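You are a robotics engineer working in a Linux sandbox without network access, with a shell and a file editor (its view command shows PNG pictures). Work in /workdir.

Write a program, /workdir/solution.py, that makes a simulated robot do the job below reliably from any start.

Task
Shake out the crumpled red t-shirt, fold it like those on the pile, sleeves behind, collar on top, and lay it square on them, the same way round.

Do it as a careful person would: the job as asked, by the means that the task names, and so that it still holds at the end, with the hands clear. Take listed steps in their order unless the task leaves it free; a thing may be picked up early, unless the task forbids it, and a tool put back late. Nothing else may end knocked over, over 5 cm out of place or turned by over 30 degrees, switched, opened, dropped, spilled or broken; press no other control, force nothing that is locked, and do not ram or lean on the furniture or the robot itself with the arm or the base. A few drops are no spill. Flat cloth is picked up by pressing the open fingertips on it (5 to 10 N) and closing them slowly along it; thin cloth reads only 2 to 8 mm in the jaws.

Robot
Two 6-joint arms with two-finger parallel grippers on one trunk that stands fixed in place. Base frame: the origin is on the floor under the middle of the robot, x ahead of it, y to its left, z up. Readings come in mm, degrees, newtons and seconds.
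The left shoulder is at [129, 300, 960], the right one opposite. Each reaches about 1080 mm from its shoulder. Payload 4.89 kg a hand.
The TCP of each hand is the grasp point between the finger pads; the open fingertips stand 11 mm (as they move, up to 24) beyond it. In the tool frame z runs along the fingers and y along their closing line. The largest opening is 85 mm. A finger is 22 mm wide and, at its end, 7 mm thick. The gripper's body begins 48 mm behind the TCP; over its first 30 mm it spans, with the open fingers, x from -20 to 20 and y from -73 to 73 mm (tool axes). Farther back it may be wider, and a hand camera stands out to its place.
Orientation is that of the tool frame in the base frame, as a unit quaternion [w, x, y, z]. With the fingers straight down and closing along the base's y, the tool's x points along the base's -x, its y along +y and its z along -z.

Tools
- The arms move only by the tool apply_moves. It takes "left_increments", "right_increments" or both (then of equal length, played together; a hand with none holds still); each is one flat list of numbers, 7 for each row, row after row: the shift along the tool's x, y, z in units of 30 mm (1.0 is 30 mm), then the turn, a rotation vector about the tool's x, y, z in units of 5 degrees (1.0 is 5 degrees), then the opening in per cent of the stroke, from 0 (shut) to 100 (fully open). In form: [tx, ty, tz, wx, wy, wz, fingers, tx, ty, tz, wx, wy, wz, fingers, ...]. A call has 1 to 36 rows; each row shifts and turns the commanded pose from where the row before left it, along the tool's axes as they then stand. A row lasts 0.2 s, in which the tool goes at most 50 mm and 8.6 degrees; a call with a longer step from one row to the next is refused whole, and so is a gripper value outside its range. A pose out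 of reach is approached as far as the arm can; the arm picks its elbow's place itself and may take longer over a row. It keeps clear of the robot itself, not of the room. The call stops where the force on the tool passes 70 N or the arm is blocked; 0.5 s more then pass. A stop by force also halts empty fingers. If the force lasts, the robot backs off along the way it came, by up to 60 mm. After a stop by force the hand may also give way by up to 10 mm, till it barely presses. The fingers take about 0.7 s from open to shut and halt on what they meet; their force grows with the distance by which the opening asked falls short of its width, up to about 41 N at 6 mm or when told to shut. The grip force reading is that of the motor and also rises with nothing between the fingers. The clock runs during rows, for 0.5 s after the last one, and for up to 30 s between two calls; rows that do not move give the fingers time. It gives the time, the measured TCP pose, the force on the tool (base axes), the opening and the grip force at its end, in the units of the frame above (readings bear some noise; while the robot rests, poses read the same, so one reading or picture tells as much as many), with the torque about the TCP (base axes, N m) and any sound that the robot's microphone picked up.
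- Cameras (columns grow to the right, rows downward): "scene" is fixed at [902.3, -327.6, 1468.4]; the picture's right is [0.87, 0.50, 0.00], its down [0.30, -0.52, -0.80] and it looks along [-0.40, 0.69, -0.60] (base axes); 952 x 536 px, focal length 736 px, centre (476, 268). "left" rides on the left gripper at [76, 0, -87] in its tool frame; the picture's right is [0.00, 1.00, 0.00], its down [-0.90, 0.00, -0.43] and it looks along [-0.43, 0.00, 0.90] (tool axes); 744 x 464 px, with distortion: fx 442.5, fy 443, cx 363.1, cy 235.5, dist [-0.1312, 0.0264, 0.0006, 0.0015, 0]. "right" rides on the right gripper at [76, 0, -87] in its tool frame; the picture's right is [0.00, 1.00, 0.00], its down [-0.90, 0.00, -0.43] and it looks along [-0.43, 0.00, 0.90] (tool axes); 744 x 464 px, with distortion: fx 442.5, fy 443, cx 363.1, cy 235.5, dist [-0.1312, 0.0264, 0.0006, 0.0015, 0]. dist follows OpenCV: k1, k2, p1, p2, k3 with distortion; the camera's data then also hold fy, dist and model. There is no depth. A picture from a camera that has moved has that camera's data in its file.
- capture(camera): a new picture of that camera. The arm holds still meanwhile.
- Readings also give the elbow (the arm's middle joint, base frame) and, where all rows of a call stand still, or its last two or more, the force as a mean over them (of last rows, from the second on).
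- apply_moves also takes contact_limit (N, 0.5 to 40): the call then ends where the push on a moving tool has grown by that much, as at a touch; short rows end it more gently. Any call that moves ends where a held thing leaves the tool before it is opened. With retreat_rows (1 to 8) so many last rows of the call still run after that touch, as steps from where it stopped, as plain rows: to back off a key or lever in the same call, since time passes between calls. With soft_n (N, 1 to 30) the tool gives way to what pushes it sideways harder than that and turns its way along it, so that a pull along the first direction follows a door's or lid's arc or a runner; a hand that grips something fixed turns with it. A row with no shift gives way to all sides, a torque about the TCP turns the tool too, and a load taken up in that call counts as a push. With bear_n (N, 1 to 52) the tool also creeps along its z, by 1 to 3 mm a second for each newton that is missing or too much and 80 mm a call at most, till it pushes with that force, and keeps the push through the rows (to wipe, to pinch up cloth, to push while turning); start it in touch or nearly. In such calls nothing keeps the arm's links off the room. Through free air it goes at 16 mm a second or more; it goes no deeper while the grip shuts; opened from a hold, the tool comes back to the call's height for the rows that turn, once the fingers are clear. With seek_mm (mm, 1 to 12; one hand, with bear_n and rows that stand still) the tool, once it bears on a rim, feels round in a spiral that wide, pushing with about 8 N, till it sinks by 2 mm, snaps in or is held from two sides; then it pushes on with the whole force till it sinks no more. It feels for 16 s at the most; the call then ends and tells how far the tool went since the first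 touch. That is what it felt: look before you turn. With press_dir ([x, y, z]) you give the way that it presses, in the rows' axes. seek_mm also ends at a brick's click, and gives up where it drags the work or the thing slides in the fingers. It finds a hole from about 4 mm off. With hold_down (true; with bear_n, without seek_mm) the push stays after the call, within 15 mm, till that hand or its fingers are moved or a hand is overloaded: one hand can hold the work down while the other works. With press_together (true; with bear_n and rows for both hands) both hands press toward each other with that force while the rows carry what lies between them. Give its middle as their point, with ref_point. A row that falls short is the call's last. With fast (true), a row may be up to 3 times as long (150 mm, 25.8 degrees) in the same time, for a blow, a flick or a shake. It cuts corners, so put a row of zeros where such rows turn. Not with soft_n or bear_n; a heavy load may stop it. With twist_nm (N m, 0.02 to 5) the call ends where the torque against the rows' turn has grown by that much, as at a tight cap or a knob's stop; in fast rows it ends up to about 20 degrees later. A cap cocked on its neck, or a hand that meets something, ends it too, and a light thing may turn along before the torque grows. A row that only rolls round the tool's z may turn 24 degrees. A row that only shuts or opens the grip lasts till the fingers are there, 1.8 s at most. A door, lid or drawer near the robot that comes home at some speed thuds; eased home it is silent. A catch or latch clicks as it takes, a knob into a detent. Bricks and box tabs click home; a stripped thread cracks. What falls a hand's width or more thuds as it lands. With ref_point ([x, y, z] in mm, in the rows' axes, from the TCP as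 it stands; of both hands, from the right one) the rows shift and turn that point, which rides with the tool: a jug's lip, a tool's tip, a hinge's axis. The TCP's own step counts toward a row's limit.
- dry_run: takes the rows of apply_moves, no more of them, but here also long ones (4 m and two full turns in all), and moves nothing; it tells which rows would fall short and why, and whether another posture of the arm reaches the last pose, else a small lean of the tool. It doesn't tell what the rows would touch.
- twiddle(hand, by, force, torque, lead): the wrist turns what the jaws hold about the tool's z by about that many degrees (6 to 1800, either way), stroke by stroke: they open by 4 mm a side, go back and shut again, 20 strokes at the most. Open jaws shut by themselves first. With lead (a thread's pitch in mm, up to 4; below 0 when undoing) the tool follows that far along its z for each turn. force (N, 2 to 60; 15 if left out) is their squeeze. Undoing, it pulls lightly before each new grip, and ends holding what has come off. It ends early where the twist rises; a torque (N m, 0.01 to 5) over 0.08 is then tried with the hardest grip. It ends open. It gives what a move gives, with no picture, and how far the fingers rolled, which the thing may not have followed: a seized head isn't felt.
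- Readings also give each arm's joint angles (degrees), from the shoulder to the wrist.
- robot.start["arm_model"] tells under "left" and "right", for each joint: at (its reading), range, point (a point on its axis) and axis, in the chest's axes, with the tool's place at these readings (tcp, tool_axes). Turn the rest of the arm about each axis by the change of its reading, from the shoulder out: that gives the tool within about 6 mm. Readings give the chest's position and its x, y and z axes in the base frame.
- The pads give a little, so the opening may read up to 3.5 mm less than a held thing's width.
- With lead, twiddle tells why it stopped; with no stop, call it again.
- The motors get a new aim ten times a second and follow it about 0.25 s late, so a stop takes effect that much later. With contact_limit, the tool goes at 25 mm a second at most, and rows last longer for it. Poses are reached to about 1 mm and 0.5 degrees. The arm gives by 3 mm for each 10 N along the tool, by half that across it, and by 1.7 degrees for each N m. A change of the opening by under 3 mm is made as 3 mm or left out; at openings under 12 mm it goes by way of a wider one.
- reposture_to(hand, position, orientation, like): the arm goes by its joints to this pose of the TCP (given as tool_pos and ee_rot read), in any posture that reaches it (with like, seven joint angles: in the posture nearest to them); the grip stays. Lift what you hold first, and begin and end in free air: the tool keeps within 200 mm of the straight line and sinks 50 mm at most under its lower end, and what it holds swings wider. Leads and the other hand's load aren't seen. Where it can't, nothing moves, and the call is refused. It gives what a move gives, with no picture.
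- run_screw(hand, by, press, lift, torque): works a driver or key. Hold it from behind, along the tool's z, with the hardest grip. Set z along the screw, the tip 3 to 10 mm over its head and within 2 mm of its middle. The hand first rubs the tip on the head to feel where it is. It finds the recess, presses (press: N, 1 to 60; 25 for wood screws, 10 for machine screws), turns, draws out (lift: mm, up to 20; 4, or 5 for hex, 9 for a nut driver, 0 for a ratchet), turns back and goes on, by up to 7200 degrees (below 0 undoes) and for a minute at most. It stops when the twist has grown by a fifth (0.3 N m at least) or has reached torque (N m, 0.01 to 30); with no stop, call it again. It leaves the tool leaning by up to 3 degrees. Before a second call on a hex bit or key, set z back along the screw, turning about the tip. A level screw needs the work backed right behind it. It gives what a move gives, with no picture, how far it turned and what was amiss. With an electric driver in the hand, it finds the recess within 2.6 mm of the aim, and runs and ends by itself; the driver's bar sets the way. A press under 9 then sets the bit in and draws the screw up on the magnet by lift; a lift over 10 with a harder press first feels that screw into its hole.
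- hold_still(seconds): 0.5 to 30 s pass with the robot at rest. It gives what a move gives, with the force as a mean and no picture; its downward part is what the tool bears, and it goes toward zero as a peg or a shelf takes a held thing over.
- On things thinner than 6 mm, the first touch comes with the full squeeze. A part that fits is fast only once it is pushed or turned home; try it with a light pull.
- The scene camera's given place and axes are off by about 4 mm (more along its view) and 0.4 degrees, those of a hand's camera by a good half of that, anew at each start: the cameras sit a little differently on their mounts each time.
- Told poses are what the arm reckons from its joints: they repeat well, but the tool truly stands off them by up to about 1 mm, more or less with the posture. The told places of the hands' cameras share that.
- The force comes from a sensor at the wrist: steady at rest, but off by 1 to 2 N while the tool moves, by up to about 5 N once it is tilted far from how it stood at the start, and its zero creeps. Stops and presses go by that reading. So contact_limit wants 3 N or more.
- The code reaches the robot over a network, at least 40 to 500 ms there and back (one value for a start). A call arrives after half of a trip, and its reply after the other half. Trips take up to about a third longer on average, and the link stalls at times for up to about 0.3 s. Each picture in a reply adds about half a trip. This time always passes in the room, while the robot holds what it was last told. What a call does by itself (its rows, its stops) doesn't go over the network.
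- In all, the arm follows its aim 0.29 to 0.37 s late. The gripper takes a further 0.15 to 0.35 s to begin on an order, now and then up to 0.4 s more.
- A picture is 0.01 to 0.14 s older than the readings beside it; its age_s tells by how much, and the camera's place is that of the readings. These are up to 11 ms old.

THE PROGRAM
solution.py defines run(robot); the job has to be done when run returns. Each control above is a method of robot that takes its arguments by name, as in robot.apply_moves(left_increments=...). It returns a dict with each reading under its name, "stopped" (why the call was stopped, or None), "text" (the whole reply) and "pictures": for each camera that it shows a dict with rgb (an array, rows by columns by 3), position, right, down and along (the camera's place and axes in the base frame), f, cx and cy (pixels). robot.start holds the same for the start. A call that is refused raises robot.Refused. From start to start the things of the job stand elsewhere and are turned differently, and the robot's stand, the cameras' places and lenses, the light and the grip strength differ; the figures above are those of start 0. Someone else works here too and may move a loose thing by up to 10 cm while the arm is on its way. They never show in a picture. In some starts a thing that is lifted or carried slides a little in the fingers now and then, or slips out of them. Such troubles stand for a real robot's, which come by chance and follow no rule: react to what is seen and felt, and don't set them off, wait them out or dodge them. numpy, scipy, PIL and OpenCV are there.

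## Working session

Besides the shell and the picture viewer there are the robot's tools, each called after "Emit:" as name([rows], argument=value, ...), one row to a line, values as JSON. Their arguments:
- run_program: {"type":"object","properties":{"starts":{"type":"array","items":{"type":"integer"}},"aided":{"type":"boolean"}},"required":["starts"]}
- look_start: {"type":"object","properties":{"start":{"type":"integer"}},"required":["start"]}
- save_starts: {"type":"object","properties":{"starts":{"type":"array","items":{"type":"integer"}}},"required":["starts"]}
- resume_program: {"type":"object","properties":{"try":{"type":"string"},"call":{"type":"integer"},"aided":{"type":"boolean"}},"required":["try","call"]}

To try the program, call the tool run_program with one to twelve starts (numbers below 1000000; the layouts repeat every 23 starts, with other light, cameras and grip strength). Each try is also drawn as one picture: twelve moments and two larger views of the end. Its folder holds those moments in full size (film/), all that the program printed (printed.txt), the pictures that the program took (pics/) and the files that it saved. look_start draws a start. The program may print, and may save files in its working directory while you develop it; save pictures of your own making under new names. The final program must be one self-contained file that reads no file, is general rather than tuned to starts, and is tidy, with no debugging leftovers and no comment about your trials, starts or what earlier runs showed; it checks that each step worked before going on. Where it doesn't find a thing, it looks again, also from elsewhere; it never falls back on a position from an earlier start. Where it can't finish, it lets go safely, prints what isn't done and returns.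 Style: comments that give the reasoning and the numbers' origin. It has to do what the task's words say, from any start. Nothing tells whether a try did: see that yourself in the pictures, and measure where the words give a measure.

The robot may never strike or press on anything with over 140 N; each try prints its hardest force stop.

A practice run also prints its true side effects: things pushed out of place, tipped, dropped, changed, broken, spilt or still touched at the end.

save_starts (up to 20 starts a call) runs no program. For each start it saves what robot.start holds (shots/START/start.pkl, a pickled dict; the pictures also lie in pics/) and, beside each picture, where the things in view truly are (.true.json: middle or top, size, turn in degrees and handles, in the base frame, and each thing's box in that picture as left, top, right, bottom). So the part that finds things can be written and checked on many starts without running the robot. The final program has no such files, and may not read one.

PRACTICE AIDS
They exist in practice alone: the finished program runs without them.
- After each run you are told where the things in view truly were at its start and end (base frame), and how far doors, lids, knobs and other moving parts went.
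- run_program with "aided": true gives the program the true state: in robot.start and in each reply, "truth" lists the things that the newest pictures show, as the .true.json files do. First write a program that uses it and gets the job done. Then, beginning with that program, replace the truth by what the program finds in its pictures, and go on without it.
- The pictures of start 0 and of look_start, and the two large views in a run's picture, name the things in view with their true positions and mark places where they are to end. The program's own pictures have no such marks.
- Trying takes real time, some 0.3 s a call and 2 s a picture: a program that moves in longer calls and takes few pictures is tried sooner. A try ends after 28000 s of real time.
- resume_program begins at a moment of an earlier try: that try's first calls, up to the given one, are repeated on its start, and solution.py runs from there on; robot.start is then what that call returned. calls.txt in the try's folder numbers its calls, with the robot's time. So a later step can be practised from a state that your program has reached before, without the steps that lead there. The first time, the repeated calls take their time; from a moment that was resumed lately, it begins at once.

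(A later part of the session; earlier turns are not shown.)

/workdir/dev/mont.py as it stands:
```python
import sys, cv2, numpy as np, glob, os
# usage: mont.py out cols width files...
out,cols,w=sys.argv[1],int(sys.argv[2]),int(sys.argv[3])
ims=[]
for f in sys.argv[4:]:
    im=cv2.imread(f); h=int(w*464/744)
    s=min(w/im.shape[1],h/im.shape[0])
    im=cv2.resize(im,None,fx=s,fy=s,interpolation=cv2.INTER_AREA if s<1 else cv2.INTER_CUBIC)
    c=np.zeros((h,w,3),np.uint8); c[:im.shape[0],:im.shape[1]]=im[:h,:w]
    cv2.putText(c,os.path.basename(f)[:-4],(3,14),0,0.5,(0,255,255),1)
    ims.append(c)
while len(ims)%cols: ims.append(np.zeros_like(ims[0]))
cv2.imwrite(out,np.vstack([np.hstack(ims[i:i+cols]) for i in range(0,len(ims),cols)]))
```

View /workdir/runs/012_start1/film.png

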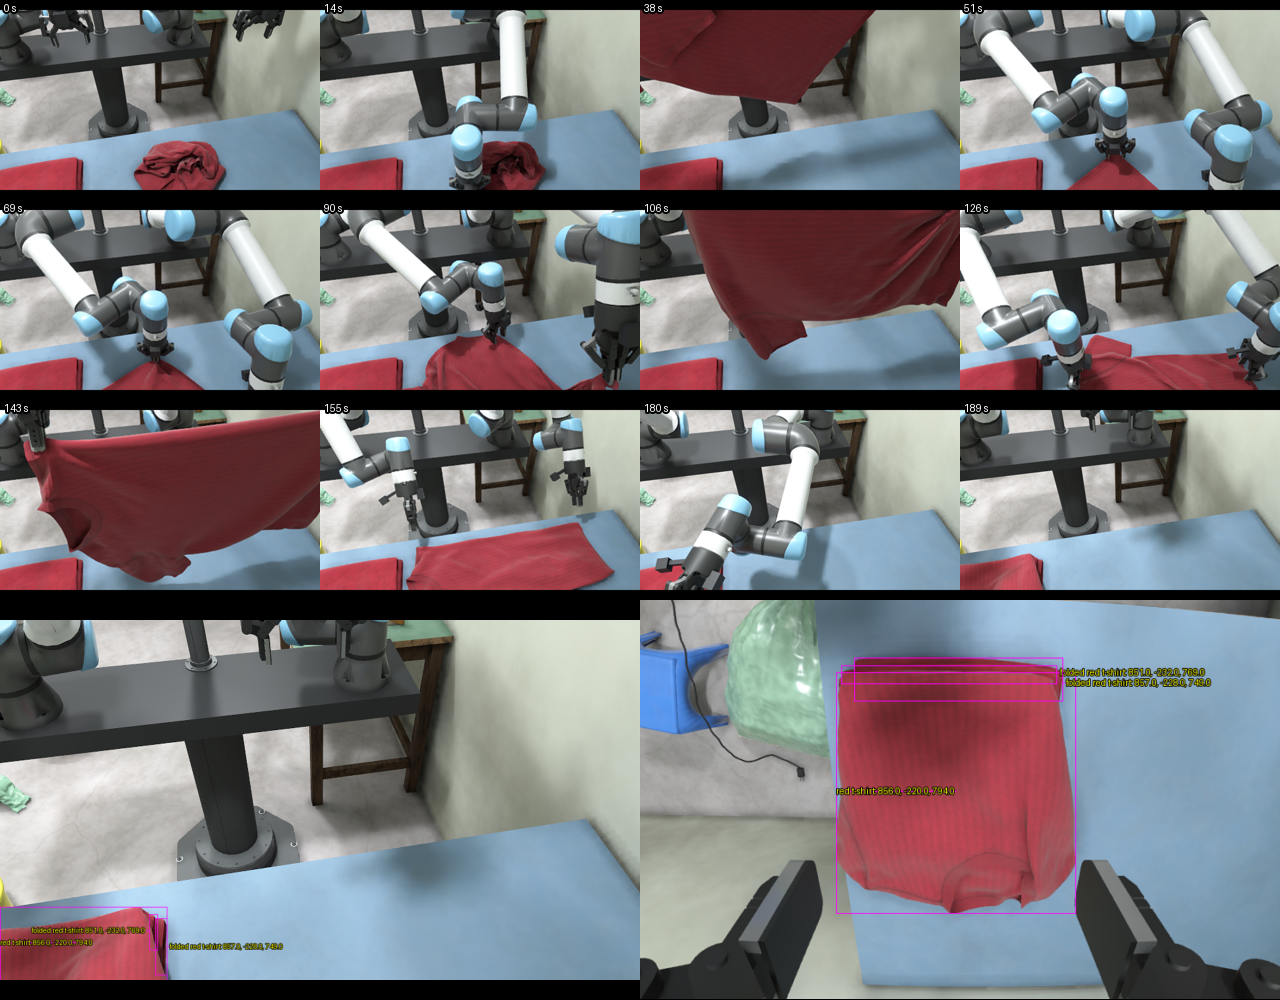

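```bash
cd /workdir; for s in 0 1 3 7 8; do echo "== $s"; ls runs/014_start$s/pics | grep png | tail -9 | tr '\n' ' '; echo; grep -A40 "^packet" runs/014_start$s/log.txt | cut -c1-200 | grep -E "packet|pic|pinch L|end" | tail -14; done; cat runs/014_start3/printed.txt | tail -30 | cut -c1-1200; cat shots/0/pics/000_right.true.json 2>/dev/null | head -c 2500
```

```text
== 0
062_left.png 063_right.png 071_scene.png 074_scene.png 076_scene.png 078_scene.png 081_left.png 082_right.png 083_scene.png 
packet [760,-63] [759,-62] [-9,-100] 5.641231796355851 fold [-0,-100] 3.724480576777705 320.1065297044273
[48 t=135.2 r=5129 n=11] fold_onto_pile/pinch L [903,223,780] 54.5 [1,-0,0] R [897,4,778] 54.0 [0,-1,0] 
[49 t=137.3 r=5191 n=7] fold_onto_pile/pinch L [903,223,780] 54.5 [0,0,0] R [897,3,767] 54.0 [-0,-1,3] stopped in row 7 (right hand): the force on the tool changed by as much as was asked; the command
[50 t=139.7 r=5260 n=7] fold_onto_pile/pinch L [903,223,766] 54.5 [0,0,2] R [897,3,767] 54.0 [0,-1,2] stopped in row 7 (left hand): the force on the tool changed by as much as was asked; the commanded
[51 t=146.5 r=5723 n=4] fold_onto_pile/pinch L [902,222,769] 6.7 [-0,0,6] R [897,4,770] 7.9 [0,-0,6] 
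  53 pic scene [[910,-67,804],[587,-27,743],[625,-11,747],[982,204,745]] [882,20,852] 0.35 904.0 [[887,-85,798],[1018,235,743],[644,257,757],[578,-22,736]]
  56 pic scene [[980,-197,1237],[941,-163,948],[909,-211,922],[788,-109,1107]] [919,-162,1291] 0.1 1348.0 [[705,-218,1019],[991,-205,1174],[1012,-164,1199],[693,-116,1158]]
  58 pic scene [[976,-401,993],[928,-273,799],[915,-282,780],[775,-317,860]] [922,-379,1053] 0.12 1105.0 [[962,-429,1058],[1017,-365,938],[693,-328,955],[684,-394,924]]
   end left z [8,-76,-64] x [-99,-11,-0]
   end right z [28,-41,-87] x [-96,-13,-25]
  60 pic scene [[1028,-183,808],[931,-270,785],[915,-282,780],[769,-304,793]] [928,-145,811] 0.29 839.0 [[970,-385,783],[1005,-143,796],[695,-94,819],[683,-372,798]]
  63 pic left [[1041,-173,768],[930,-270,785],[915,-282,780],[769,-305,792]] [927,-153,813] 0.3 825.0 [[684,-374,796],[971,-385,782],[1032,-127,800],[697,-90,812]]
  64 pic right [[1041,-173,768],[930,-270,785],[915,-282,780],[769,-305,792]] [927,-153,813] 0.3 825.0 [[684,-374,796],[971,-385,782],[1032,-127,800],[697,-90,812]]
  65 pic scene [[1041,-173,768],[930,-270,785],[915,-282,780],[769,-305,792]] [927,-153,813] 0.3 825.0 [[684,-374,796],[971,-385,782],[1032,-127,800],[697,-90,812]]
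== 1
061_left.png 062_right.png 069_scene.png 072_scene.png 074_scene.png 076_scene.png 079_left.png 080_right.png 081_scene.png 
packet [760,-66] [701,-82] [0,-100] 5.844370821894254 fold [5,-100] 39.87199383017114 333.7392034633708
[48 t=124.8 r=4870 n=11] fold_onto_pile/pinch L [824,222,780] 54.4 [0,0,-0] R [836,-6,780] 54.4 [0,-0,1] 
[49 t=127.0 r=4919 n=7] fold_onto_pile/pinch L [824,222,780] 54.4 [-0,0,0] R [837,-6,766] 54.4 [-0,-0,2] stopped in row 7 (right hand): the force on the tool changed by as much as was asked; the comma
[50 t=129.2 r=4981 n=7] fold_onto_pile/pinch L [824,222,765] 54.4 [0,-0,3] R [837,-6,766] 54.4 [-0,-0,2] stopped in row 7 (left hand): the force on the tool changed by as much as was asked; the comman
[51 t=132.7 r=5116 n=4] fold_onto_pile/pinch L [824,222,769] 6.8 [0,-1,10] R [836,-5,768] 6.0 [-1,1,7] 
  53 pic scene [[927,-86,752],[644,-80,755],[563,67,723],[875,208,790]] [828,19,883] 0.32 903.0 [[937,-86,759],[930,246,768],[640,241,747],[639,-80,744]]
  56 pic scene [[1005,-132,1151],[993,-217,1050],[843,-255,987],[868,-172,1033]] [921,-145,1317] 0.11 1342.0 [[700,-236,1084],[1008,-206,1317],[1014,-133,1160],[681,-149,1313]]
  58 pic scene [[1023,-345,904],[989,-379,800],[834,-340,780],[856,-328,793]] [919,-363,1077] 0.1 1101.0 [[700,-420,878],[1012,-409,1076],[1017,-337,938],[680,-356,1076]]
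   end left z [7,-76,-64] x [-100,-10,-0]
   end right z [28,-41,-87] x [-96,-13,-25]
  60 pic scene [[986,-236,781],[988,-387,775],[834,-340,780],[856,-323,788]] [919,-119,802] 0.28 833.0 [[682,-365,782],[988,-387,775],[1026,-115,802],[679,-109,805]]
  63 pic left [[986,-236,781],[988,-387,775],[834,-340,780],[856,-323,788]] [916,-123,811] 0.28 832.0 [[682,-365,781],[988,-387,775],[1025,-119,791],[680,-103,808]]
  64 pic right [[986,-236,781],[988,-387,775],[834,-340,780],[856,-323,788]] [916,-123,811] 0.28 832.0 [[682,-365,781],[988,-387,775],[1025,-119,791],[680,-103,808]]
  65 pic scene [[986,-236,781],[988,-387,775],[834,-340,780],[856,-323,788]] [916,-123,811] 0.28 832.0 [[682,-365,781],[988,-387,775],[1025,-119,791],[680,-103,808]]
== 3
057_left.png 058_right.png 070_scene.png 074_scene.png 076_scene.png 078_scene.png 081_left.png 082_right.png 083_scene.png 
[49 t=128.8 r=4649 n=4] fold_onto_pile/pinch L [909,218,773] 4.8 [1,0,7] R [912,-17,770] 3.6 [1,0,6] 
[50 t=131.8 r=4822 n=4] fold_onto_pile/pinch L [909,218,773] 4.8 [2,0,7] R [912,-17,776] 46.0 [0,-0,-0] 
[51 t=133.4 r=4870 n=1] fold_onto_pile/pinch L [909,218,773] 4.8 [1,0,7] R [910,-16,780] 54.0 [0,-0,0] 
[52 t=135.5 r=4942 n=7] fold_onto_pile/pinch L [910,218,774] 4.8 [0,0,4] R [910,-16,766] 54.4 [0,-0,2] stopped in row 7 (right hand): the force on the tool changed by as much as was asked; the command
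[53 t=138.0 r=5039 n=4] fold_onto_pile/pinch L [909,218,774] 4.0 [1,0,3] R [909,-16,769] 6.0 [-2,-0,10] 
  55 pic scene [[948,-33,789],[582,-37,736],[561,8,717],[915,278,843]] [850,59,803] 0.36 909.0 [[941,-76,800],[981,248,815],[606,247,754],[587,-53,741]]
  58 pic scene [[991,-140,1243],[969,-225,910],[771,-258,884],[658,-144,1275]] [713,-236,1152] 0.12 1359.0 [[977,-245,1162],[991,-140,1243],[703,-101,1211],[714,-254,1177]]
  60 pic scene [[1013,-354,1000],[947,-246,781],[759,-227,783],[653,-365,1040]] [736,-464,900] 0.18 1112.0 [[732,-466,931],[1000,-420,956],[953,-200,782],[707,-277,796]]
   end left z [8,-76,-64] x [-99,-10,-0]
   end right z [26,-22,-94] x [-96,-11,-24]
  62 pic scene [[988,-190,790],[947,-246,781],[759,-227,780],[657,-127,767]] [753,-326,847] 0.27 865.0 [[693,-371,817],[991,-347,788],[985,-98,814],[654,-123,782]]
  65 pic left [[988,-190,790],[947,-246,781],[759,-227,780],[657,-126,767]] [751,-326,850] 0.27 864.0 [[693,-373,814],[991,-347,788],[988,-98,794],[654,-123,782]]
  66 pic right [[988,-190,790],[947,-246,781],[759,-227,780],[657,-126,767]] [751,-326,850] 0.27 864.0 [[693,-373,814],[991,-347,788],[988,-98,794],[654,-123,782]]
  67 pic scene [[988,-190,790],[947,-246,781],[759,-227,780],[657,-126,767]] [751,-326,850] 0.27 864.0 [[693,-373,814],[991,-347,788],[988,-98,794],[654,-123,782]]
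== 7
061_left.png 062_right.png 070_scene.png 073_scene.png 075_scene.png 077_scene.png 080_left.png 081_right.png 082_scene.png 
packet [760,39] [722,29] [-14,-99] 5.352476267434931 fold [2,-100] 10.673729956226587 335.8071547845481
[48 t=129.4 r=4517 n=10] fold_onto_pile/pinch L [861,332,781] 62.3 [0,0,0] R [861,94,779] 62.1 [-0,1,0] 
[49 t=131.6 r=4622 n=7] fold_onto_pile/pinch L [860,332,780] 62.3 [0,0,1] R [862,95,766] 62.3 [-0,1,2] stopped in row 7 (right hand): the force on the tool changed by as much as was asked; the command
[50 t=133.9 r=4733 n=7] fold_onto_pile/pinch L [861,332,765] 62.3 [-1,0,2] R [862,94,766] 62.3 [-0,0,2] stopped in row 7 (left hand): the force on the tool changed by as much as was asked; the command
[51 t=140.5 r=4972 n=4] fold_onto_pile/pinch L [861,332,770] 7.1 [-1,0,6] R [862,94,770] 6.0 [-1,1,4] 
  53 pic scene [[857,27,823],[624,65,749],[656,84,745],[955,324,741]] [860,102,876] 0.3 903.0 [[873,14,810],[973,353,745],[671,357,754],[611,68,752]]
  56 pic scene [[1021,-80,1242],[975,-89,1012],[901,-105,957],[816,6,1071]] [945,-46,1315] 0.12 1345.0 [[695,-104,1073],[1024,-83,1230],[1009,-29,1259],[683,-30,1322]]
  58 pic scene [[1020,-268,992],[973,-237,783],[910,-207,780],[806,-209,822]] [945,-261,1075] 0.11 1102.0 [[690,-297,888],[1000,-303,1074],[1004,-225,1018],[680,-244,1089]]
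   end left z [15,-75,-64] x [-98,-20,-0]
   end right z [47,-17,-87] x [-88,-21,-43]
  60 pic scene [[1029,-84,782],[972,-235,781],[910,-207,780],[795,-205,780]] [946,-16,804] 0.28 830.0 [[6980e+02,-2860e+02,7940e+02],[9760e+02,-2690e+02,7910e+02],[1008e+03,-1000e+00,8020e+02],[6780e+
  63 pic left [[1030,-84,781],[972,-235,781],[910,-207,780],[795,-205,780]] [939,-21,809] 0.28 827.0 [[698,-287,794],[976,-269,790],[1007,-10,787],[674,3,799]]
  64 pic right [[1030,-84,781],[972,-235,781],[910,-207,780],[795,-205,780]] [939,-21,809] 0.28 827.0 [[698,-287,794],[976,-269,790],[1007,-10,787],[674,3,799]]
  65 pic scene [[1030,-84,781],[972,-235,781],[910,-207,780],[795,-205,780]] [939,-21,809] 0.28 827.0 [[698,-287,794],[976,-269,790],[1007,-10,787],[674,3,799]]
== 8
071_left.png 072_right.png 085_scene.png 088_scene.png 090_scene.png 092_scene.png 095_left.png 096_right.png 097_scene.png 
[59 t=150.7 r=5576 n=4] fold_onto_pile/pinch L [947,215,768] 5.9 [0,-0,8] R [948,-46,768] 3.5 [-1,0,8] 
[60 t=155.0 r=5841 n=4] fold_onto_pile/pinch L [947,215,768] 5.9 [-0,-0,9] R [947,-46,774] 62.4 [-1,-0,1] 
[61 t=156.7 r=5947 n=1] fold_onto_pile/pinch L [947,215,768] 5.9 [-0,-0,9] R [947,-47,779] 70.5 [-1,0,1] 
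[62 t=159.0 r=6107 n=7] fold_onto_pile/pinch L [947,215,769] 5.9 [0,-0,2] R [947,-46,762] 70.7 [-1,0,4] stopped in row 7 (right hand): the force on the tool changed by as much as was asked; the comman
[63 t=162.8 r=6347 n=4] fold_onto_pile/pinch L [947,215,769] 5.9 [0,-0,2] R [947,-46,769] 4.1 [-0,1,9] 
  65 pic scene [[944,-77,822],[691,-134,755],[676,87,745],[916,152,890]] [848,-43,765] 0.36 922.0 [[672,-139,749],[955,-82,822],[992,212,867],[612,186,750]]
  68 pic scene [[1002,-255,1273],[966,-369,1009],[838,-301,827],[756,-266,1342]] [932,-300,1167] 0.12 1354.0 [[981,-374,995],[1004,-244,1278],[704,-215,1290],[713,-328,955]]
  70 pic scene [[1005,-468,1029],[951,-488,769],[844,-258,781],[757,-462,1104]] [942,-501,921] 0.15 1110.0 [[936,-518,980],[1004,-457,1033],[820,-243,788],[677,-476,1068]]
   end left z [0,-87,-50] x [-100,-1,-0]
   end right z [23,-44,-87] x [-96,-25,-13]
  72 pic scene [[1008,-261,792],[953,-491,773],[843,-259,780],[783,-157,752]] [945,-375,802] 0.28 835.0 [[988,-482,773],[991,-200,819],[677,-204,815],[689,-460,795]]
  75 pic left [[1010,-267,787],[953,-490,772],[843,-259,780],[777,-152,746]] [945,-378,798] 0.28 833.0 [[988,-482,773],[997,-196,790],[684,-201,811],[689,-461,791]]
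  76 pic right [[1010,-267,787],[953,-490,772],[843,-259,780],[777,-152,746]] [945,-378,798] 0.28 833.0 [[988,-482,773],[997,-196,790],[684,-201,811],[689,-461,791]]
  77 pic scene [[1010,-267,787],[953,-490,772],[843,-259,780],[777,-152,746]] [945,-378,798] 0.28 833.0 [[988,-482,773],[997,-196,790],[684,-201,811],[689,-461,791]]
{"time_s": 0.0, "things": [{"name": "red t-shirt", "centre": [758.0, 295.0, 774.0], "corners": [[803.0, 130.0, 756.0], [885.0, 373.0, 750.0], [756.0, 443.0, 758.0], [660.0, 265.0, 750.0]], "top_z": 843.0, "own_corners": [[867.0, 195.0, 742.0], [879.0, 365.0, 742.0], [770.0, 276.0, 777.0], [700.0, 189.0, 789.0]], "lies_open": 0.15, "neck": [769.0, 349.0, 802.0], "box": [570, 230, 757, 405]}, {"name": "folded red t-shirt", "centre": [851.0, -233.0, 769.0], "size": [286.0, 372.0, 20.0], "yaw": -89.0, "tilt": 0, "foot_top_z": [760.0, 779.0], "box": [72, 251, 355, 485]}, {"name": "folded red t-shirt", "centre": [857.0, -228.0, 749.0], "size": [286.0, 372.0, 20.0], "yaw": -91.0, "tilt": 0, "foot_top_z": [736.0, 762.0], "box": [91, 236, 355, 456]}]}
```

```bash
cd /workdir; R=runs/014_start; python3 dev/mont.py out/a.png 3 620 ${R}0/pics/082_right.png ${R}1/pics/080_right.png ${R}7/pics/081_right.png ${R}0/pics/063_right.png ${R}1/pics/062_right.png ${R}7/pics/062_right.png runs/012_start1/pics/098_right.png runs/012_start1/pics/003_right.png runs/012_start1/pics/078_right.png; cat runs/014_start3/printed.txt | head -c 1500
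```

```text
(no output)
```

View /workdir/out/a.png

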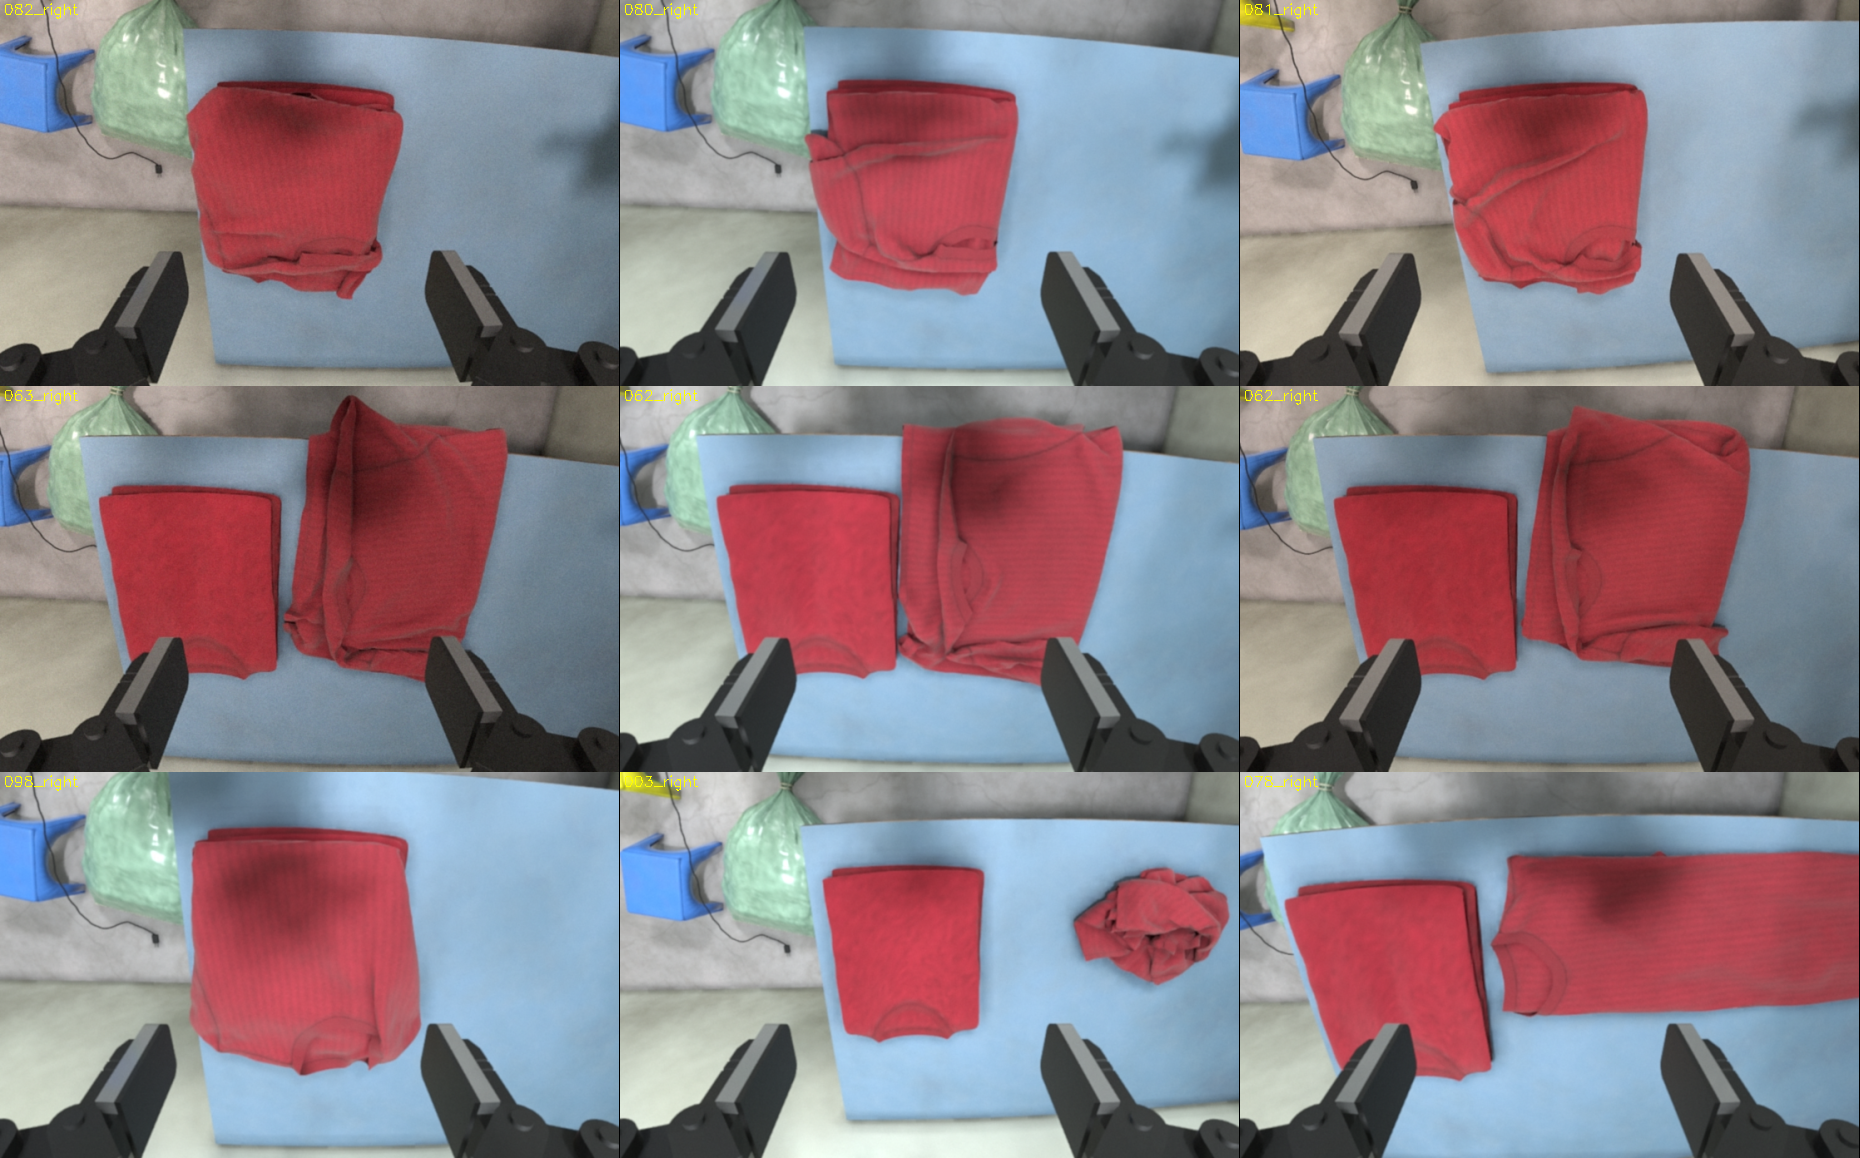

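```bash
cd /workdir; for r in 011_start0 011_start1 011_start3 011_start7 011_start8 011_start20 012_start0 012_start1 012_start3; do echo $r $(ls runs/$r/pics | grep png | tr '\n' ' ' | cut -c40-200); done
```

```text
011_start0 g 002_left.png 003_right.png 021_right.png 035_right.png 045_scene.png 051_left.png 052_right.png 053_scene.png 054_left.png 055_right.png
011_start1 g 002_left.png 003_right.png 020_right.png 026_scene.png 027_left.png 028_right.png
011_start3 g 002_left.png 003_right.png 022_right.png 036_right.png 046_scene.png 052_left.png 053_right.png 054_scene.png 055_left.png 056_right.png
011_start7 g 002_left.png 003_right.png 022_right.png 035_right.png 045_scene.png 050_left.png 052_right.png 058_scene.png 063_left.png 064_right.png 069_scene.png 072_scen
011_start8 g 002_left.png 003_right.png 020_right.png 034_right.png 043_scene.png 048_left.png 049_right.png 054_scene.png 055_left.png 056_right.png
011_start20 g 002_left.png 003_right.png 020_right.png 034_right.png 043_scene.png 048_left.png 049_right.png 050_scene.png 051_left.png 052_right.png
012_start0 g 002_left.png 003_right.png 012_right.png 024_right.png 045_right.png 056_scene.png 061_left.png 062_right.png 063_scene.png 064_left.png 065_right.png
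012_start1 g 002_left.png 003_right.png 012_right.png 023_right.png 043_right.png 054_scene.png 059_left.png 060_right.png 072_scene.png 077_left.png 078_right.png 085_scen
012_start3 g 002_left.png 003_right.png 012_right.png 023_right.png 043_right.png 054_scene.png 059_left.png 060_right.png 072_scene.png 077_left.png 078_right.png 086_scen
```

```bash
cd /workdir; R=runs/011_start; Q=runs/012_start; python3 dev/mont.py out/a.png 3 560 ${R}0/pics/035_right.png ${R}3/pics/036_right.png ${R}7/pics/035_right.png ${R}8/pics/034_right.png ${R}20/pics/034_right.png ${Q}0/pics/045_right.png ${Q}1/pics/043_right.png ${Q}3/pics/043_right.png $(ls runs/014_start3/pics/*right.png | sed -n 5p)
```

```text
(no output)
```

View /workdir/out/a.png

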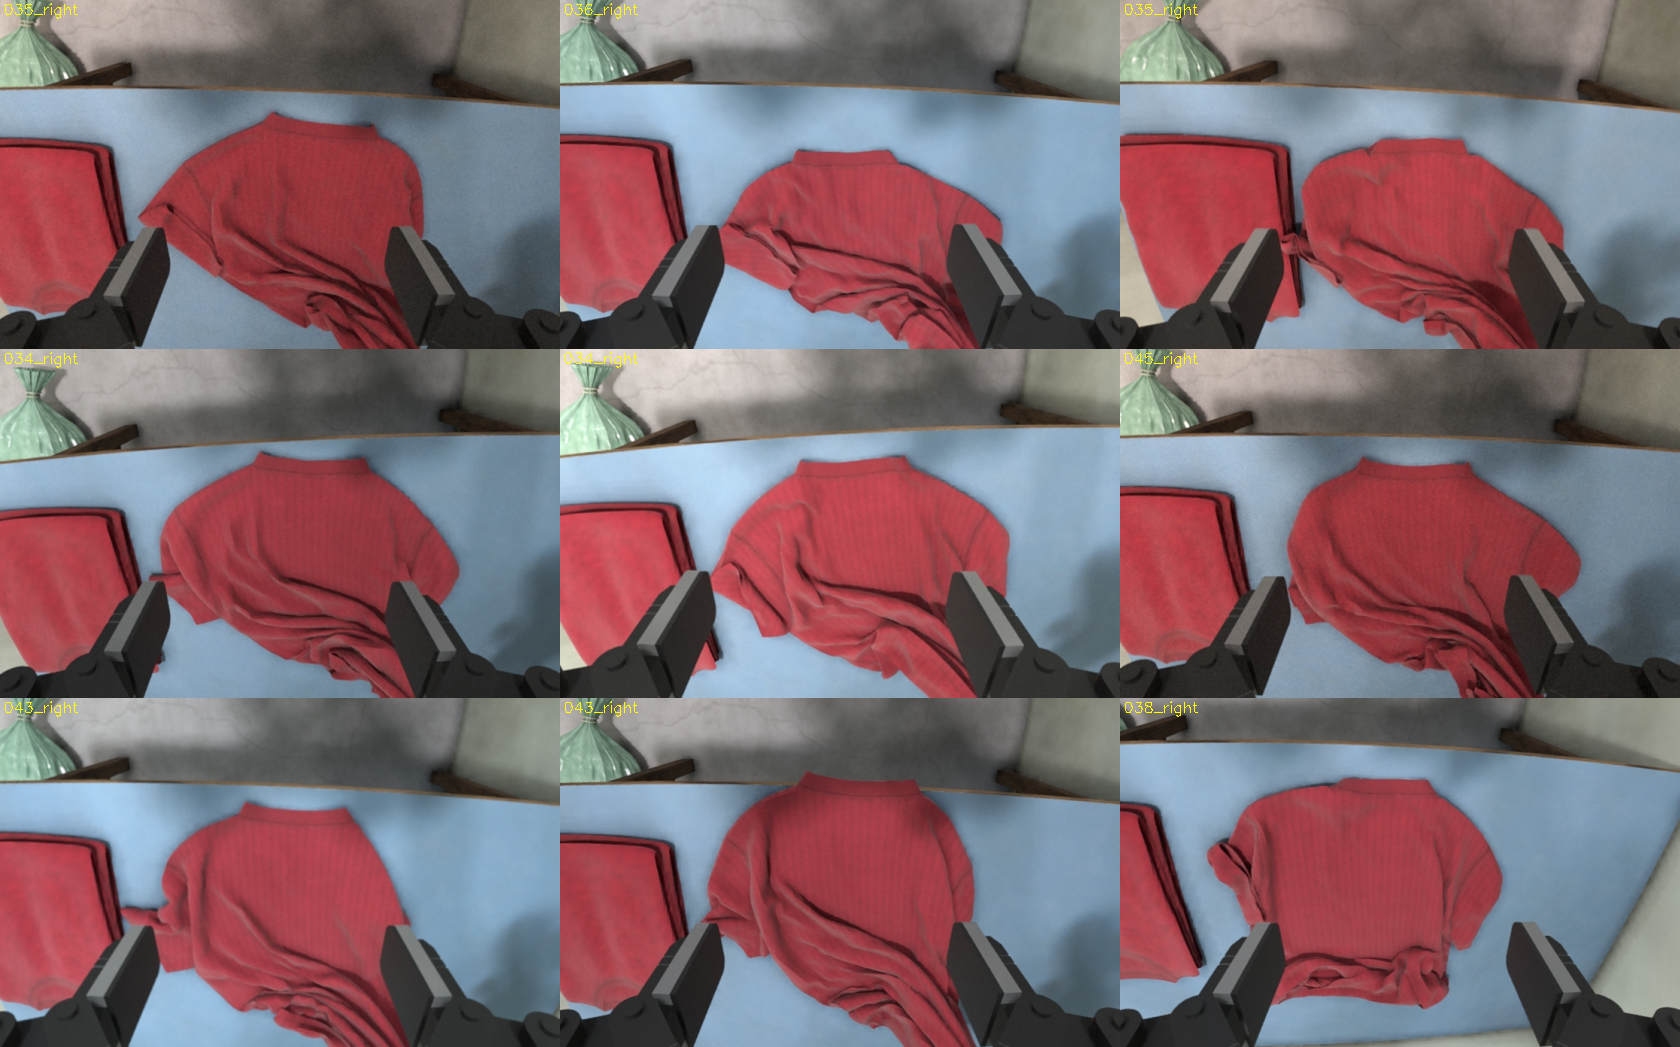

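```bash
cd /workdir; cat dev/fake.py dev/ff.sh
```

```text
"""Offline stand-in: kinematic arms, one-layer projective-dynamics cloth without self-collision, crude renderer."""
import numpy as np, cv2, json, pickle, sys, os, time
import scipy.sparse as sp
from scipy.spatial import Delaunay
from scipy.spatial.transform import Rotation
ROOT=os.path.dirname(os.path.dirname(os.path.abspath(__file__)))
sys.path.insert(0,ROOT+'/dev'); import geo
M={}; exec(open(ROOT+'/sol/a_motion.py').read(),M)
HANDS=('left','right')
HALF=np.array(json.load(open(ROOT+'/dev/half.json')),float)   # (across, up) from hem middle round to the back of the neck
def mesh(h=24):
    poly=np.vstack([HALF,(HALF*[-1,1])[-2:0:-1]])
    B=[]
    for a,b in zip(poly,np.roll(poly,-1,0)):
        n=max(1,round(np.linalg.norm(b-a)/h)); B+=[a+(b-a)*k/n for k in range(n)]
    P=poly.astype(np.float32)
    I=[(x+(h/2 if j%2 else 0),y) for j,y in enumerate(np.arange(0,760,h*.866)) for x in np.arange(-20*h,20*h,h)]
    I=[p for p in I if cv2.pointPolygonTest(P,(float(p[0]),float(p[1])),True)>h*.55]
    U=np.array(B+I); T=Delaunay(U).simplices
    T=np.array([t for t in T if cv2.pointPolygonTest(P,tuple(map(float,U[t].mean(0))),True)>1])
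    return U,T
class Cloth:
    h=0.00666
    def __init__(s):
        s.U,s.T=mesh(); n=s.n=len(s.U)
        ed={}
        for t in s.T:
            for k in range(3): ed.setdefault(tuple(sorted((t[k],t[(k+1)%3]))),[]).append(t[(k+2)%3])
        E=np.array(list(ed)); m=len(E)
        s.C=sp.csr_matrix((np.tile([1.,-1.],m),E.ravel(),np.arange(0,2*m+1,2)),(m,n)); s.Ct=s.C.T.tocsr()
        s.L=np.linalg.norm(s.C@s.U,axis=1); s.k=45.
        rows=[]
        K=np.zeros((n,n))
        for (a,b),o in ed.items():
            if len(o)==2:
                ix=[a,b,*o]; w=np.linalg.svd(np.c_[s.U[ix]-s.U[a],np.ones(4)].T)[2][-1]
                K[np.ix_(ix,ix)]+=np.outer(w,w)*0.12
        s.K=K+s.k*(s.Ct@s.C).toarray(); s.Ks=sp.csr_matrix(s.K)
        s.X=np.c_[s.U,np.zeros(n)]; s.V=np.zeros((n,3)); s.pins={}; s.factor(); s.xi=np.zeros((n,3))
    def factor(s):
        s.pw=np.zeros(s.n)
        for ix,_ in s.pins.values(): s.pw[ix]=2000
        s.Ai=np.linalg.inv(np.eye(s.n)+s.K+np.diag(s.pw)).astype(np.float32)
    def step(s,targets,ground):
        h=s.h; X=s.X
        v=(s.V+[0,0,-9810*h])*(1-h*1.5)*h
        Pn=np.zeros_like(X)
        for k,(ix,_) in s.pins.items(): Pn[ix]=targets[k]-X[ix]
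        gap=X[:,2]-ground(X); c=(gap<12)&(gap>-45)&(s.pw==0); gp=np.maximum(gap[c],-2)
        b0=v-s.Ks@X+s.pw[:,None]*Pn; d=v.copy(); d[c,2]=np.maximum(d[c,2],-gp)
        xi=s.xi; xi[~c]=0
        for it in range(10):
            e=s.C@(X+d); l=np.sqrt((e*e).sum(1)+1e-9); e*=(s.k*np.where(l>s.L,s.L,l+.04*(s.L-l))/l)[:,None]
            b=b0+s.Ct@e
            d=(s.Ai@(b+xi).astype(np.float32)).astype(float)
            if c.any():
                q=xi[c]; dc=d[c]
                q[:,2]=np.maximum(0,q[:,2]-1.6*(dc[:,2]+gp))
                q[:,:2]-=2.0*dc[:,:2]; t=np.sqrt((q[:,:2]**2).sum(1))+1e-9
                q[:,:2]*=np.minimum(1,2.5*q[:,2]/t)[:,None]; xi[c]=q
        s.X=X+d; s.V=d/h
class Fake:
    class Refused(Exception): pass
    def __init__(s,i,out,aided=True,slip=0,seed=0,mirror=False,shove=False):
        s.out=out; os.makedirs(out,exist_ok=True); s.rng=np.random.default_rng(seed*1000+i); s.slip=slip; s.aided=aided; s.shove=shove
        for f in os.listdir(out): os.remove(out+'/'+f)
        s.start=pickle.load(open(f'{ROOT}/shots/{i}/start.pkl','rb'))
        th={}
        for c in ('left','right','scene'):
            for t in json.load(open(f'{ROOT}/shots/{i}/pics/000_{c}.true.json'))['things']: th[t['name'],t['centre'][2]>760]=t
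        s.pile=np.array(th.get(('folded red t-shirt',True),{'centre':[851,-333 if i in(14,15,17,20) else -233,769]})['centre'],float); sh=[t for k,t in th.items() if k[0]=='red t-shirt'][0]
        s.ty=(s.pile[1]-167,s.pile[1]+1033); s.r={k:v for k,v in s.start.items() if k not in('pictures','arm_model')}; s.t=0; s.n=0
        s.pose={}; s.op={}
        for h in HANDS:
            w,x,y,z=s.r[h+'_ee_rot']; s.pose[h]=(np.array(s.r[h+'_tool_pos'],float),Rotation.from_quat([x,y,z,w]).as_matrix()); s.op[h]=85.
        s.cam={k:dict(v) for k,v in s.start['pictures'].items()}; s.rel={}; s.rays={}
        for k,p in s.cam.items():
            for a in('position','right','down','along'): p[a]=np.array(p[a],float)
            A=np.array([p['right'],p['down'],p['along']]).T
            H,W=p['rgb'].shape[:2]; uv=np.stack(np.meshgrid(np.arange(W),np.arange(H)),-1).astype(float)
            if 'dist' in p: p['dist']=np.array(p['dist'],float)
            s.rays[k]=(geo.rays(p,uv)@A).astype(np.float32)
            if k in HANDS: q,R=s.pose[k]; s.rel[k]=(R.T@(p['position']-q),R.T@A)
        c=s.c=Cloth(); s.w={h:0 for h in HANDS}
        # heap: the flat shirt wound round its middle, with the hem corner left flat
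        A=np.array(sh['own_corners'][0][:2]); cen=np.array(sh['centre'][:2]); bis=np.arctan2(*(cen-A)[::-1])+np.radians(51)
        sg=-1 if mirror else 1
        u=(c.U-[sg*HALF[1,0],0])*[-sg,1]; a=(u[:,0]+u[:,1])/2**.5; b=(u[:,0]-u[:,1])/2**.5*sg
        tri=lambda x,lo,hi:hi-np.abs((x-lo)%(2*(hi-lo))-(hi-lo))
        r=np.hypot(a,b); q=np.c_[np.where(a<190,a,tri(a,60,190)),tri(b,-190,70)]
        q[:,1]=np.where(a>70,q[:,1],b); dd=q-[125,-60]; rr=np.linalg.norm(dd,axis=1); q=np.where(((rr>105)&(r>75))[:,None],[125,-60]+dd*(105/np.maximum(rr,1))[:,None],q)
        Rz=np.array([[np.cos(bis),-np.sin(bis)],[np.sin(bis),np.cos(bis)]])
        c.X=np.c_[A+(q-[10,0])@Rz.T,742+np.clip(r-80,0,None)*.08]; s.sleep=True; s.warn=set()
        s.corner=[np.linalg.norm(c.U-p,axis=1).argmin() for p in ([sg*HALF[1,0],0],[-sg*HALF[1,0],0],[-sg*400,600],[sg*400,600],HALF[-1])]
        if aided: s.start['truth']=s.truth()
    def ideal(s,stage,mid):
        c=s.c; u,v=c.U.T; c.V[:]=0; z=np.full(c.n,742.)
        tip=s.pose['left'][0]+24*s.pose['left'][1][:,2]
        if stage==1:
            d=np.array([-.572,.821]); n=np.array([.821,.572]); q=c.U-[215,15]
            c.X=np.c_[tip[0]-np.where(q@n<0,-q@n*.75,q@n*.3),tip[1]-q@d*.9,z]
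        if stage==2:
            x=660+672-v; c.X=np.c_[np.minimum(x,1020),mid+u*.97,z]
        if stage==3: c.X=np.c_[np.minimum(890+u,1060),mid+325-v,z]
        if stage==4: c.X=np.c_[773+np.where(abs(u)>143,np.sign(u)*286-u,u),mid+325-v,z+3*(abs(u)<143)]
        if stage==5:
            n,d=mid; l=np.array([-d[1],d[0]]); back=672-v; back=np.where(back>355,710-back,back)
            c.X=np.c_[n-np.outer(back,d)+np.outer(u,l),z+3*(672-v<355)]
        s.frozen=True
    def truth(s):
        P=s.c.X[s.corner].round().tolist()
        return [dict(name='red t-shirt',centre=s.c.X.mean(0).round().tolist(),own_corners=P[:4],neck=P[4],lies_open=0),dict(name='folded red t-shirt',centre=s.pile.tolist(),yaw=-90,size=[286,372,20])]
    def ground(s,X):
        g=np.where((X[:,0]>590)&(X[:,1]>s.ty[0]),742.,0)
        return np.where((abs(X[:,0]-s.pile[0]+8)<178)&(abs(X[:,1]-s.pile[1])<143),781.,g)
    def sim(s,new,dt):
        c=s.c; n=max(1,round(dt/c.h)); old=dict(s.pose); s.t+=dt
        for k in range(n):
            if s.sleep and not c.pins or getattr(s,'frozen',0): break
            f=(k+1)/n; tg={}
            for h,(ix,loc) in c.pins.items():
                (p,R),(p2,R2)=old[h],new.get(h,old[h]); tg[h]=(p+loc@R.T)*(1-f)+(p2+loc@R2.T)*f
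            c.step(tg,s.ground)
        s.sleep=not c.pins and (s.sleep or np.percentile(abs(c.V),98)<15)
        s.pose.update(new)
    def jaws(s,h,op):
        c=s.c; p,R=s.pose[h]; was=s.op[h]; s.op[h]=op
        if op<s.__dict__.setdefault('top',{}).get(h,85)-1e-6 and op>0.5: return
        if op>0.5:
            s.top[h]=op
            if h in c.pins and op>8: del c.pins[h]; c.factor(); s.sleep=False
        elif was>0.5:
            o=s.top.get(h,85); s.top[h]=0; l=(c.X-p)@R
            onsurf=p[2]+24*R[2,2]<s.ground((p+24*R[:,2])[None])[0]+12
            m=(abs(l[:,0])<(18 if onsurf else 16))&(abs(l[:,1])<max(o/2,16))&(l[:,2]>-45)&(l[:,2]<(45 if onsurf else 30))
            ix=np.flatnonzero(m)
            if not onsurf and len(ix): ix=ix[np.linalg.norm(c.U[ix]-c.U[ix[c.U[ix,0].argmin()]],axis=1)<70]
            if len(ix):
                loc=l[ix].copy(); loc[:,2]=np.minimum(loc[:,2],24)-(np.maximum(o/2-abs(loc[:,1]),0) if onsurf else 0); loc[:,1]=0
                c.pins[h]=(ix,loc); c.factor(); s.frozen=False
                from scipy.cluster.hierarchy import fclusterdata
                s.w[h]=(4 if onsurf else 2.5)*(fclusterdata(c.U[ix],60,'distance').max() if len(ix)>1 else 1)
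    def check(s,h):
        p,R=s.pose[h]; j,sl,b=M['arm_state'](h,p+24*R[:,2],R[None]); j=np.degrees(j[0]); b=b[0]; r=M['BALL_RADII']
        o=HANDS[h=='left']; p2,R2=s.pose[o]; b2=M['arm_state'](o,p2+24*R2[:,2],R2[None])[2][0]
        gap=(np.linalg.norm(b[:,None]-b2,axis=-1)-r[:,None]-r).min()
        for k,v in dict(reach=sl[0]<-1,roll=abs(j[5])>175,sing=abs(j[4])>72,wall=(b[:,1]+r).max()>s.ty[1],arms=gap<10,low=(b[:-2,2]-r[:-2]-s.ground(b[:-2])).min()<-2,tip=p[2]+24*R[2,2]<s.ground((p+24*R[:,2])[None])[0]-7).items():
            if v and (s.n,h,k) not in s.warn: s.warn.add((s.n,h,k)); sys.stderr.write(f'  WARN call {s.n} {h} {k} {(p+24*R[:,2]).round()} j={j.round()} slack={sl[0]:.0f} gap={gap:.0f}\n')
    def read(s,stopped=None):
        for h in HANDS:
            p,R=s.pose[h]; x,y,z,w=Rotation.from_matrix(R).as_quat()
            s.r.update({h+'_ee_rot':[w,x,y,z],h+'_tool_pos':p.round(1).tolist(),h+'_width':s.w[h] if h in s.c.pins else round(s.op[h],1),h+'_contact_force':[0,0,0]})
        s.r.update(t=round(s.t,1),stopped=stopped,text=''); return dict(s.r)
    def apply_moves(s,fast=False,contact_limit=None,bear_n=None,press_dir=None,**k):
        s.n+=1; rows={h:np.reshape(k[h+'_increments'],(-1,7)) for h in HANDS if h+'_increments' in k}
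        n=len(next(iter(rows.values()))); assert all(len(r)==n for r in rows.values()) and 1<=n<=36
        for r in rows.values():
            if (np.linalg.norm(r[:,:3],axis=1)*30>(150 if fast else 50)).any() or (np.linalg.norm(r[:,3:6],axis=1)*5>(25.8 if fast else 8.6)).any() or (r[:,6]<0).any() or (r[:,6]>100).any(): raise s.Refused('row too long')
        stop=None
        for j in range(n):
            new={}
            for h,r in rows.items():
                p,R=s.pose[h]; new[h]=(p+R@r[j,:3]*30,R@Rotation.from_rotvec(r[j,3:6]*5,degrees=True).as_matrix())
            s.sim(new,0.2)
            for h,r in rows.items(): s.jaws(h,r[j,6]*.85); s.check(h)
            for h in list(s.c.pins):
                if s.slip and s.pose[h][0][2]>850 and s.rng.random()<s.slip: del s.c.pins[h]; s.c.factor(); s.sleep=False; stop='slipped'; sys.stderr.write(f'  SLIP {h} call {s.n}\n')
            if contact_limit:
                for h in rows:
                    p,R=s.pose[h]; tp=p+24*R[:,2]
                    if tp[2]-11*abs(R[2,0])<s.ground(tp[None])[0]+1.5: stop='touch'
                if len(s.c.pins)==2 and len(rows)==2:
                    (a,la),(b,lb)=s.c.pins['left'],s.c.pins['right']
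                    if (np.linalg.norm(s.c.X[a][:,None]-s.c.X[b],axis=-1)-np.linalg.norm(s.c.U[a][:,None]-s.c.U[b],axis=-1)).max()>4: stop='touch'
            if stop: break
        s.sim({},0.8); s.snap()
        return s.read(stop)
    def hold_still(s,seconds): s.n+=1; s.sim({},seconds+.3); return s.read()
    def snap(s):
        al=np.array([-.55,.25,-.5]); al/=np.linalg.norm(al); ri=np.cross(al,[0,0,1.]); ri/=np.linalg.norm(ri)
        p=dict(position=np.array([780,100,1050])-al*1900,along=al,right=ri,down=np.cross(al,ri),f=560,cx=230,cy=190)
        im=np.full((380,460,3),200,np.uint8)
        cv2.fillConvexPoly(im,geo.project(p,[[590,s.ty[0],740],[1290,s.ty[0],740],[1290,s.ty[1],740],[590,s.ty[1],740]]).astype(np.int32),(110,150,190))
        s.draw(im,p,True); cv2.putText(im,f'{s.n} t={s.t:.0f}',(3,14),0,.5,(0,0,0),1); geo.save(f'{s.out}/v{s.n:03d}.png',im)
    def draw(s,im,p,arms,skip=None):
        def poly(P,col):
            uv=geo.project(p,P)
            if (uv>-5000).all() and (abs(uv)<5000).all(): cv2.fillPoly(im,[(uv*16).astype(np.int32)],col,cv2.LINE_AA,4)
        top=[(-178,143)]+[(y-HALF[:,1].max()+174,x) for x,y in HALF if x<=143 and y>300]
        top=top[:1]+[(np.interp(143,HALF[::-1][:5,0],HALF[::-1][:5,1])-HALF[:,1].max()+174,143)]+top[1:]; top+=[(a,-b) for a,b in top[::-1]]
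        for z in (742,760,779): poly([[s.pile[0]-5+a,s.pile[1]+b,z] for a,b in top],(190,55,65) if z==779 else (150,40,50))
        X=s.c.X; T=s.c.T; nr=np.cross(X[T[:,1]]-X[T[:,0]],X[T[:,2]]-X[T[:,0]]); nr/=np.linalg.norm(nr,axis=1)[:,None]+1e-9
        cen=X[T].mean(1); items=[]; uv=geo.project(p,X); uc=s.c.U[T].mean(1)
        dist=np.linalg.norm(cen-p['position'],axis=1)-np.where(cen[:,2]<800,uc[:,1]*.03,0); sh=.7+.3*abs(nr[:,2])
        front=((p['position']-cen)*nr).sum(1)>0; neck=np.hypot(uc[:,0],uc[:,1]-HALF[:,1].max())<85
        for k in range(len(T)):
            if (abs(uv[T[k]])<4000).all(): items.append((dist[k],0,(uv[T[k]]*16).astype(np.int32),tuple(float(v)*sh[k]*(.7 if front[k] and neck[k] else 1) for v in (195,55,68))))
        for h in HANDS:
            q,R=s.pose[h]; b=M['arm_state'](h,q+24*R[:,2],R[None])[2][0]; r=M['BALL_RADII']
            L=list(zip(b[:-2],r[:-2]*.9)) if h!=skip else []
            o=s.op[h]/2+5
            L+=[(q+R@[0,sg*(o+max(0,-z-15)*.5),z],9) for sg in(-1,1) for z in np.arange(-45,16 if o<40 else 6,5)]
            for c,rad in L:
                d=(c-p['position'])@p['along']; u=geo.project(p,c)
                if d>20 and (abs(u)<4000).all(): items.append((np.linalg.norm(c-p['position']),1,(tuple(int(v) for v in u),int(rad*p['f']/d)),(60,60,60) if h=='left' else (90,90,90)))
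        for d,kind,g,col in sorted(items,key=lambda i:-i[0]):
            if kind: cv2.circle(im,g[0],g[1],col,-1)
            else: cv2.fillConvexPoly(im,g,col,cv2.LINE_8,4)
    def capture(s,camera):
        s.n+=1; s.sim({},.45); p=dict(s.cam[camera])
        if camera in HANDS:
            q,R=s.pose[camera]; o,A=s.rel[camera]; p['position']=q+R@o; p['right'],p['down'],p['along']=(R@A).T
        d=s.rays[camera]@np.array([p['right'],p['down'],p['along']],np.float32); t=(740-p['position'][2])/np.minimum(d[...,2],-1e-6)
        x=p['position'][0]+t*d[...,0]; y=p['position'][1]+t*d[...,1]
        im=np.full(d.shape[:2]+(3,),(170,172,160),np.uint8); im[(x>590)&(x<1290)&(y>s.ty[0])&(y<s.ty[1])]=(110,150,185)
        s.draw(im,p,True,camera); p['rgb']=im; geo.save(f'{s.out}/{s.n:03d}_{camera}.png',im)
        json.dump({k:(v.tolist() if hasattr(v,'tolist') else v) for k,v in p.items() if k!='rgb'},open(f'{s.out}/{s.n:03d}_{camera}.json','w'))
        r=dict(stopped=None,text='',pictures={camera:p})
        if s.aided: r['truth']=s.truth()
        return r
if __name__=='__main__':
    opts=dict(a.split('=') for a in sys.argv[1:] if '=' in a); opts={k:eval(v) for k,v in opts.items()}
    src=open(ROOT+'/solution.py').read()
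    for i in [a for a in sys.argv[1:] if '=' not in a]:
        t=time.time(); out=f'{ROOT}/out/f{i}'; f=Fake(int(i),out,**opts); os.chdir(out); G={}; exec(compile(src,'solution.py','exec'),G); G['run'](f)
        X=f.c.X; print(f'start {i}: t={f.t:.0f} real={time.time()-t:.0f} x {np.percentile(X[:,0]-f.pile[0],[0,100]).round()} y {np.percentile(X[:,1]-f.pile[1],[0,100]).round()} neck {(X[f.corner[4]]-f.pile).round()}',flush=True)
#!/bin/bash
# usage: ff.sh "starts" options...
S=$1; shift
echo $S | tr ' ' '\n' | xargs -P2 -I{} sh -c "OPENBLAS_NUM_THREADS=1 python3 dev/fake.py {} $* > out/f{}.txt 2>&1"
for s in $S; do echo "== $s"; cat out/f$s.txt; grep -v "^\[\|pic \|^{" out/f$s/log.txt | cut -c1-260; done
```

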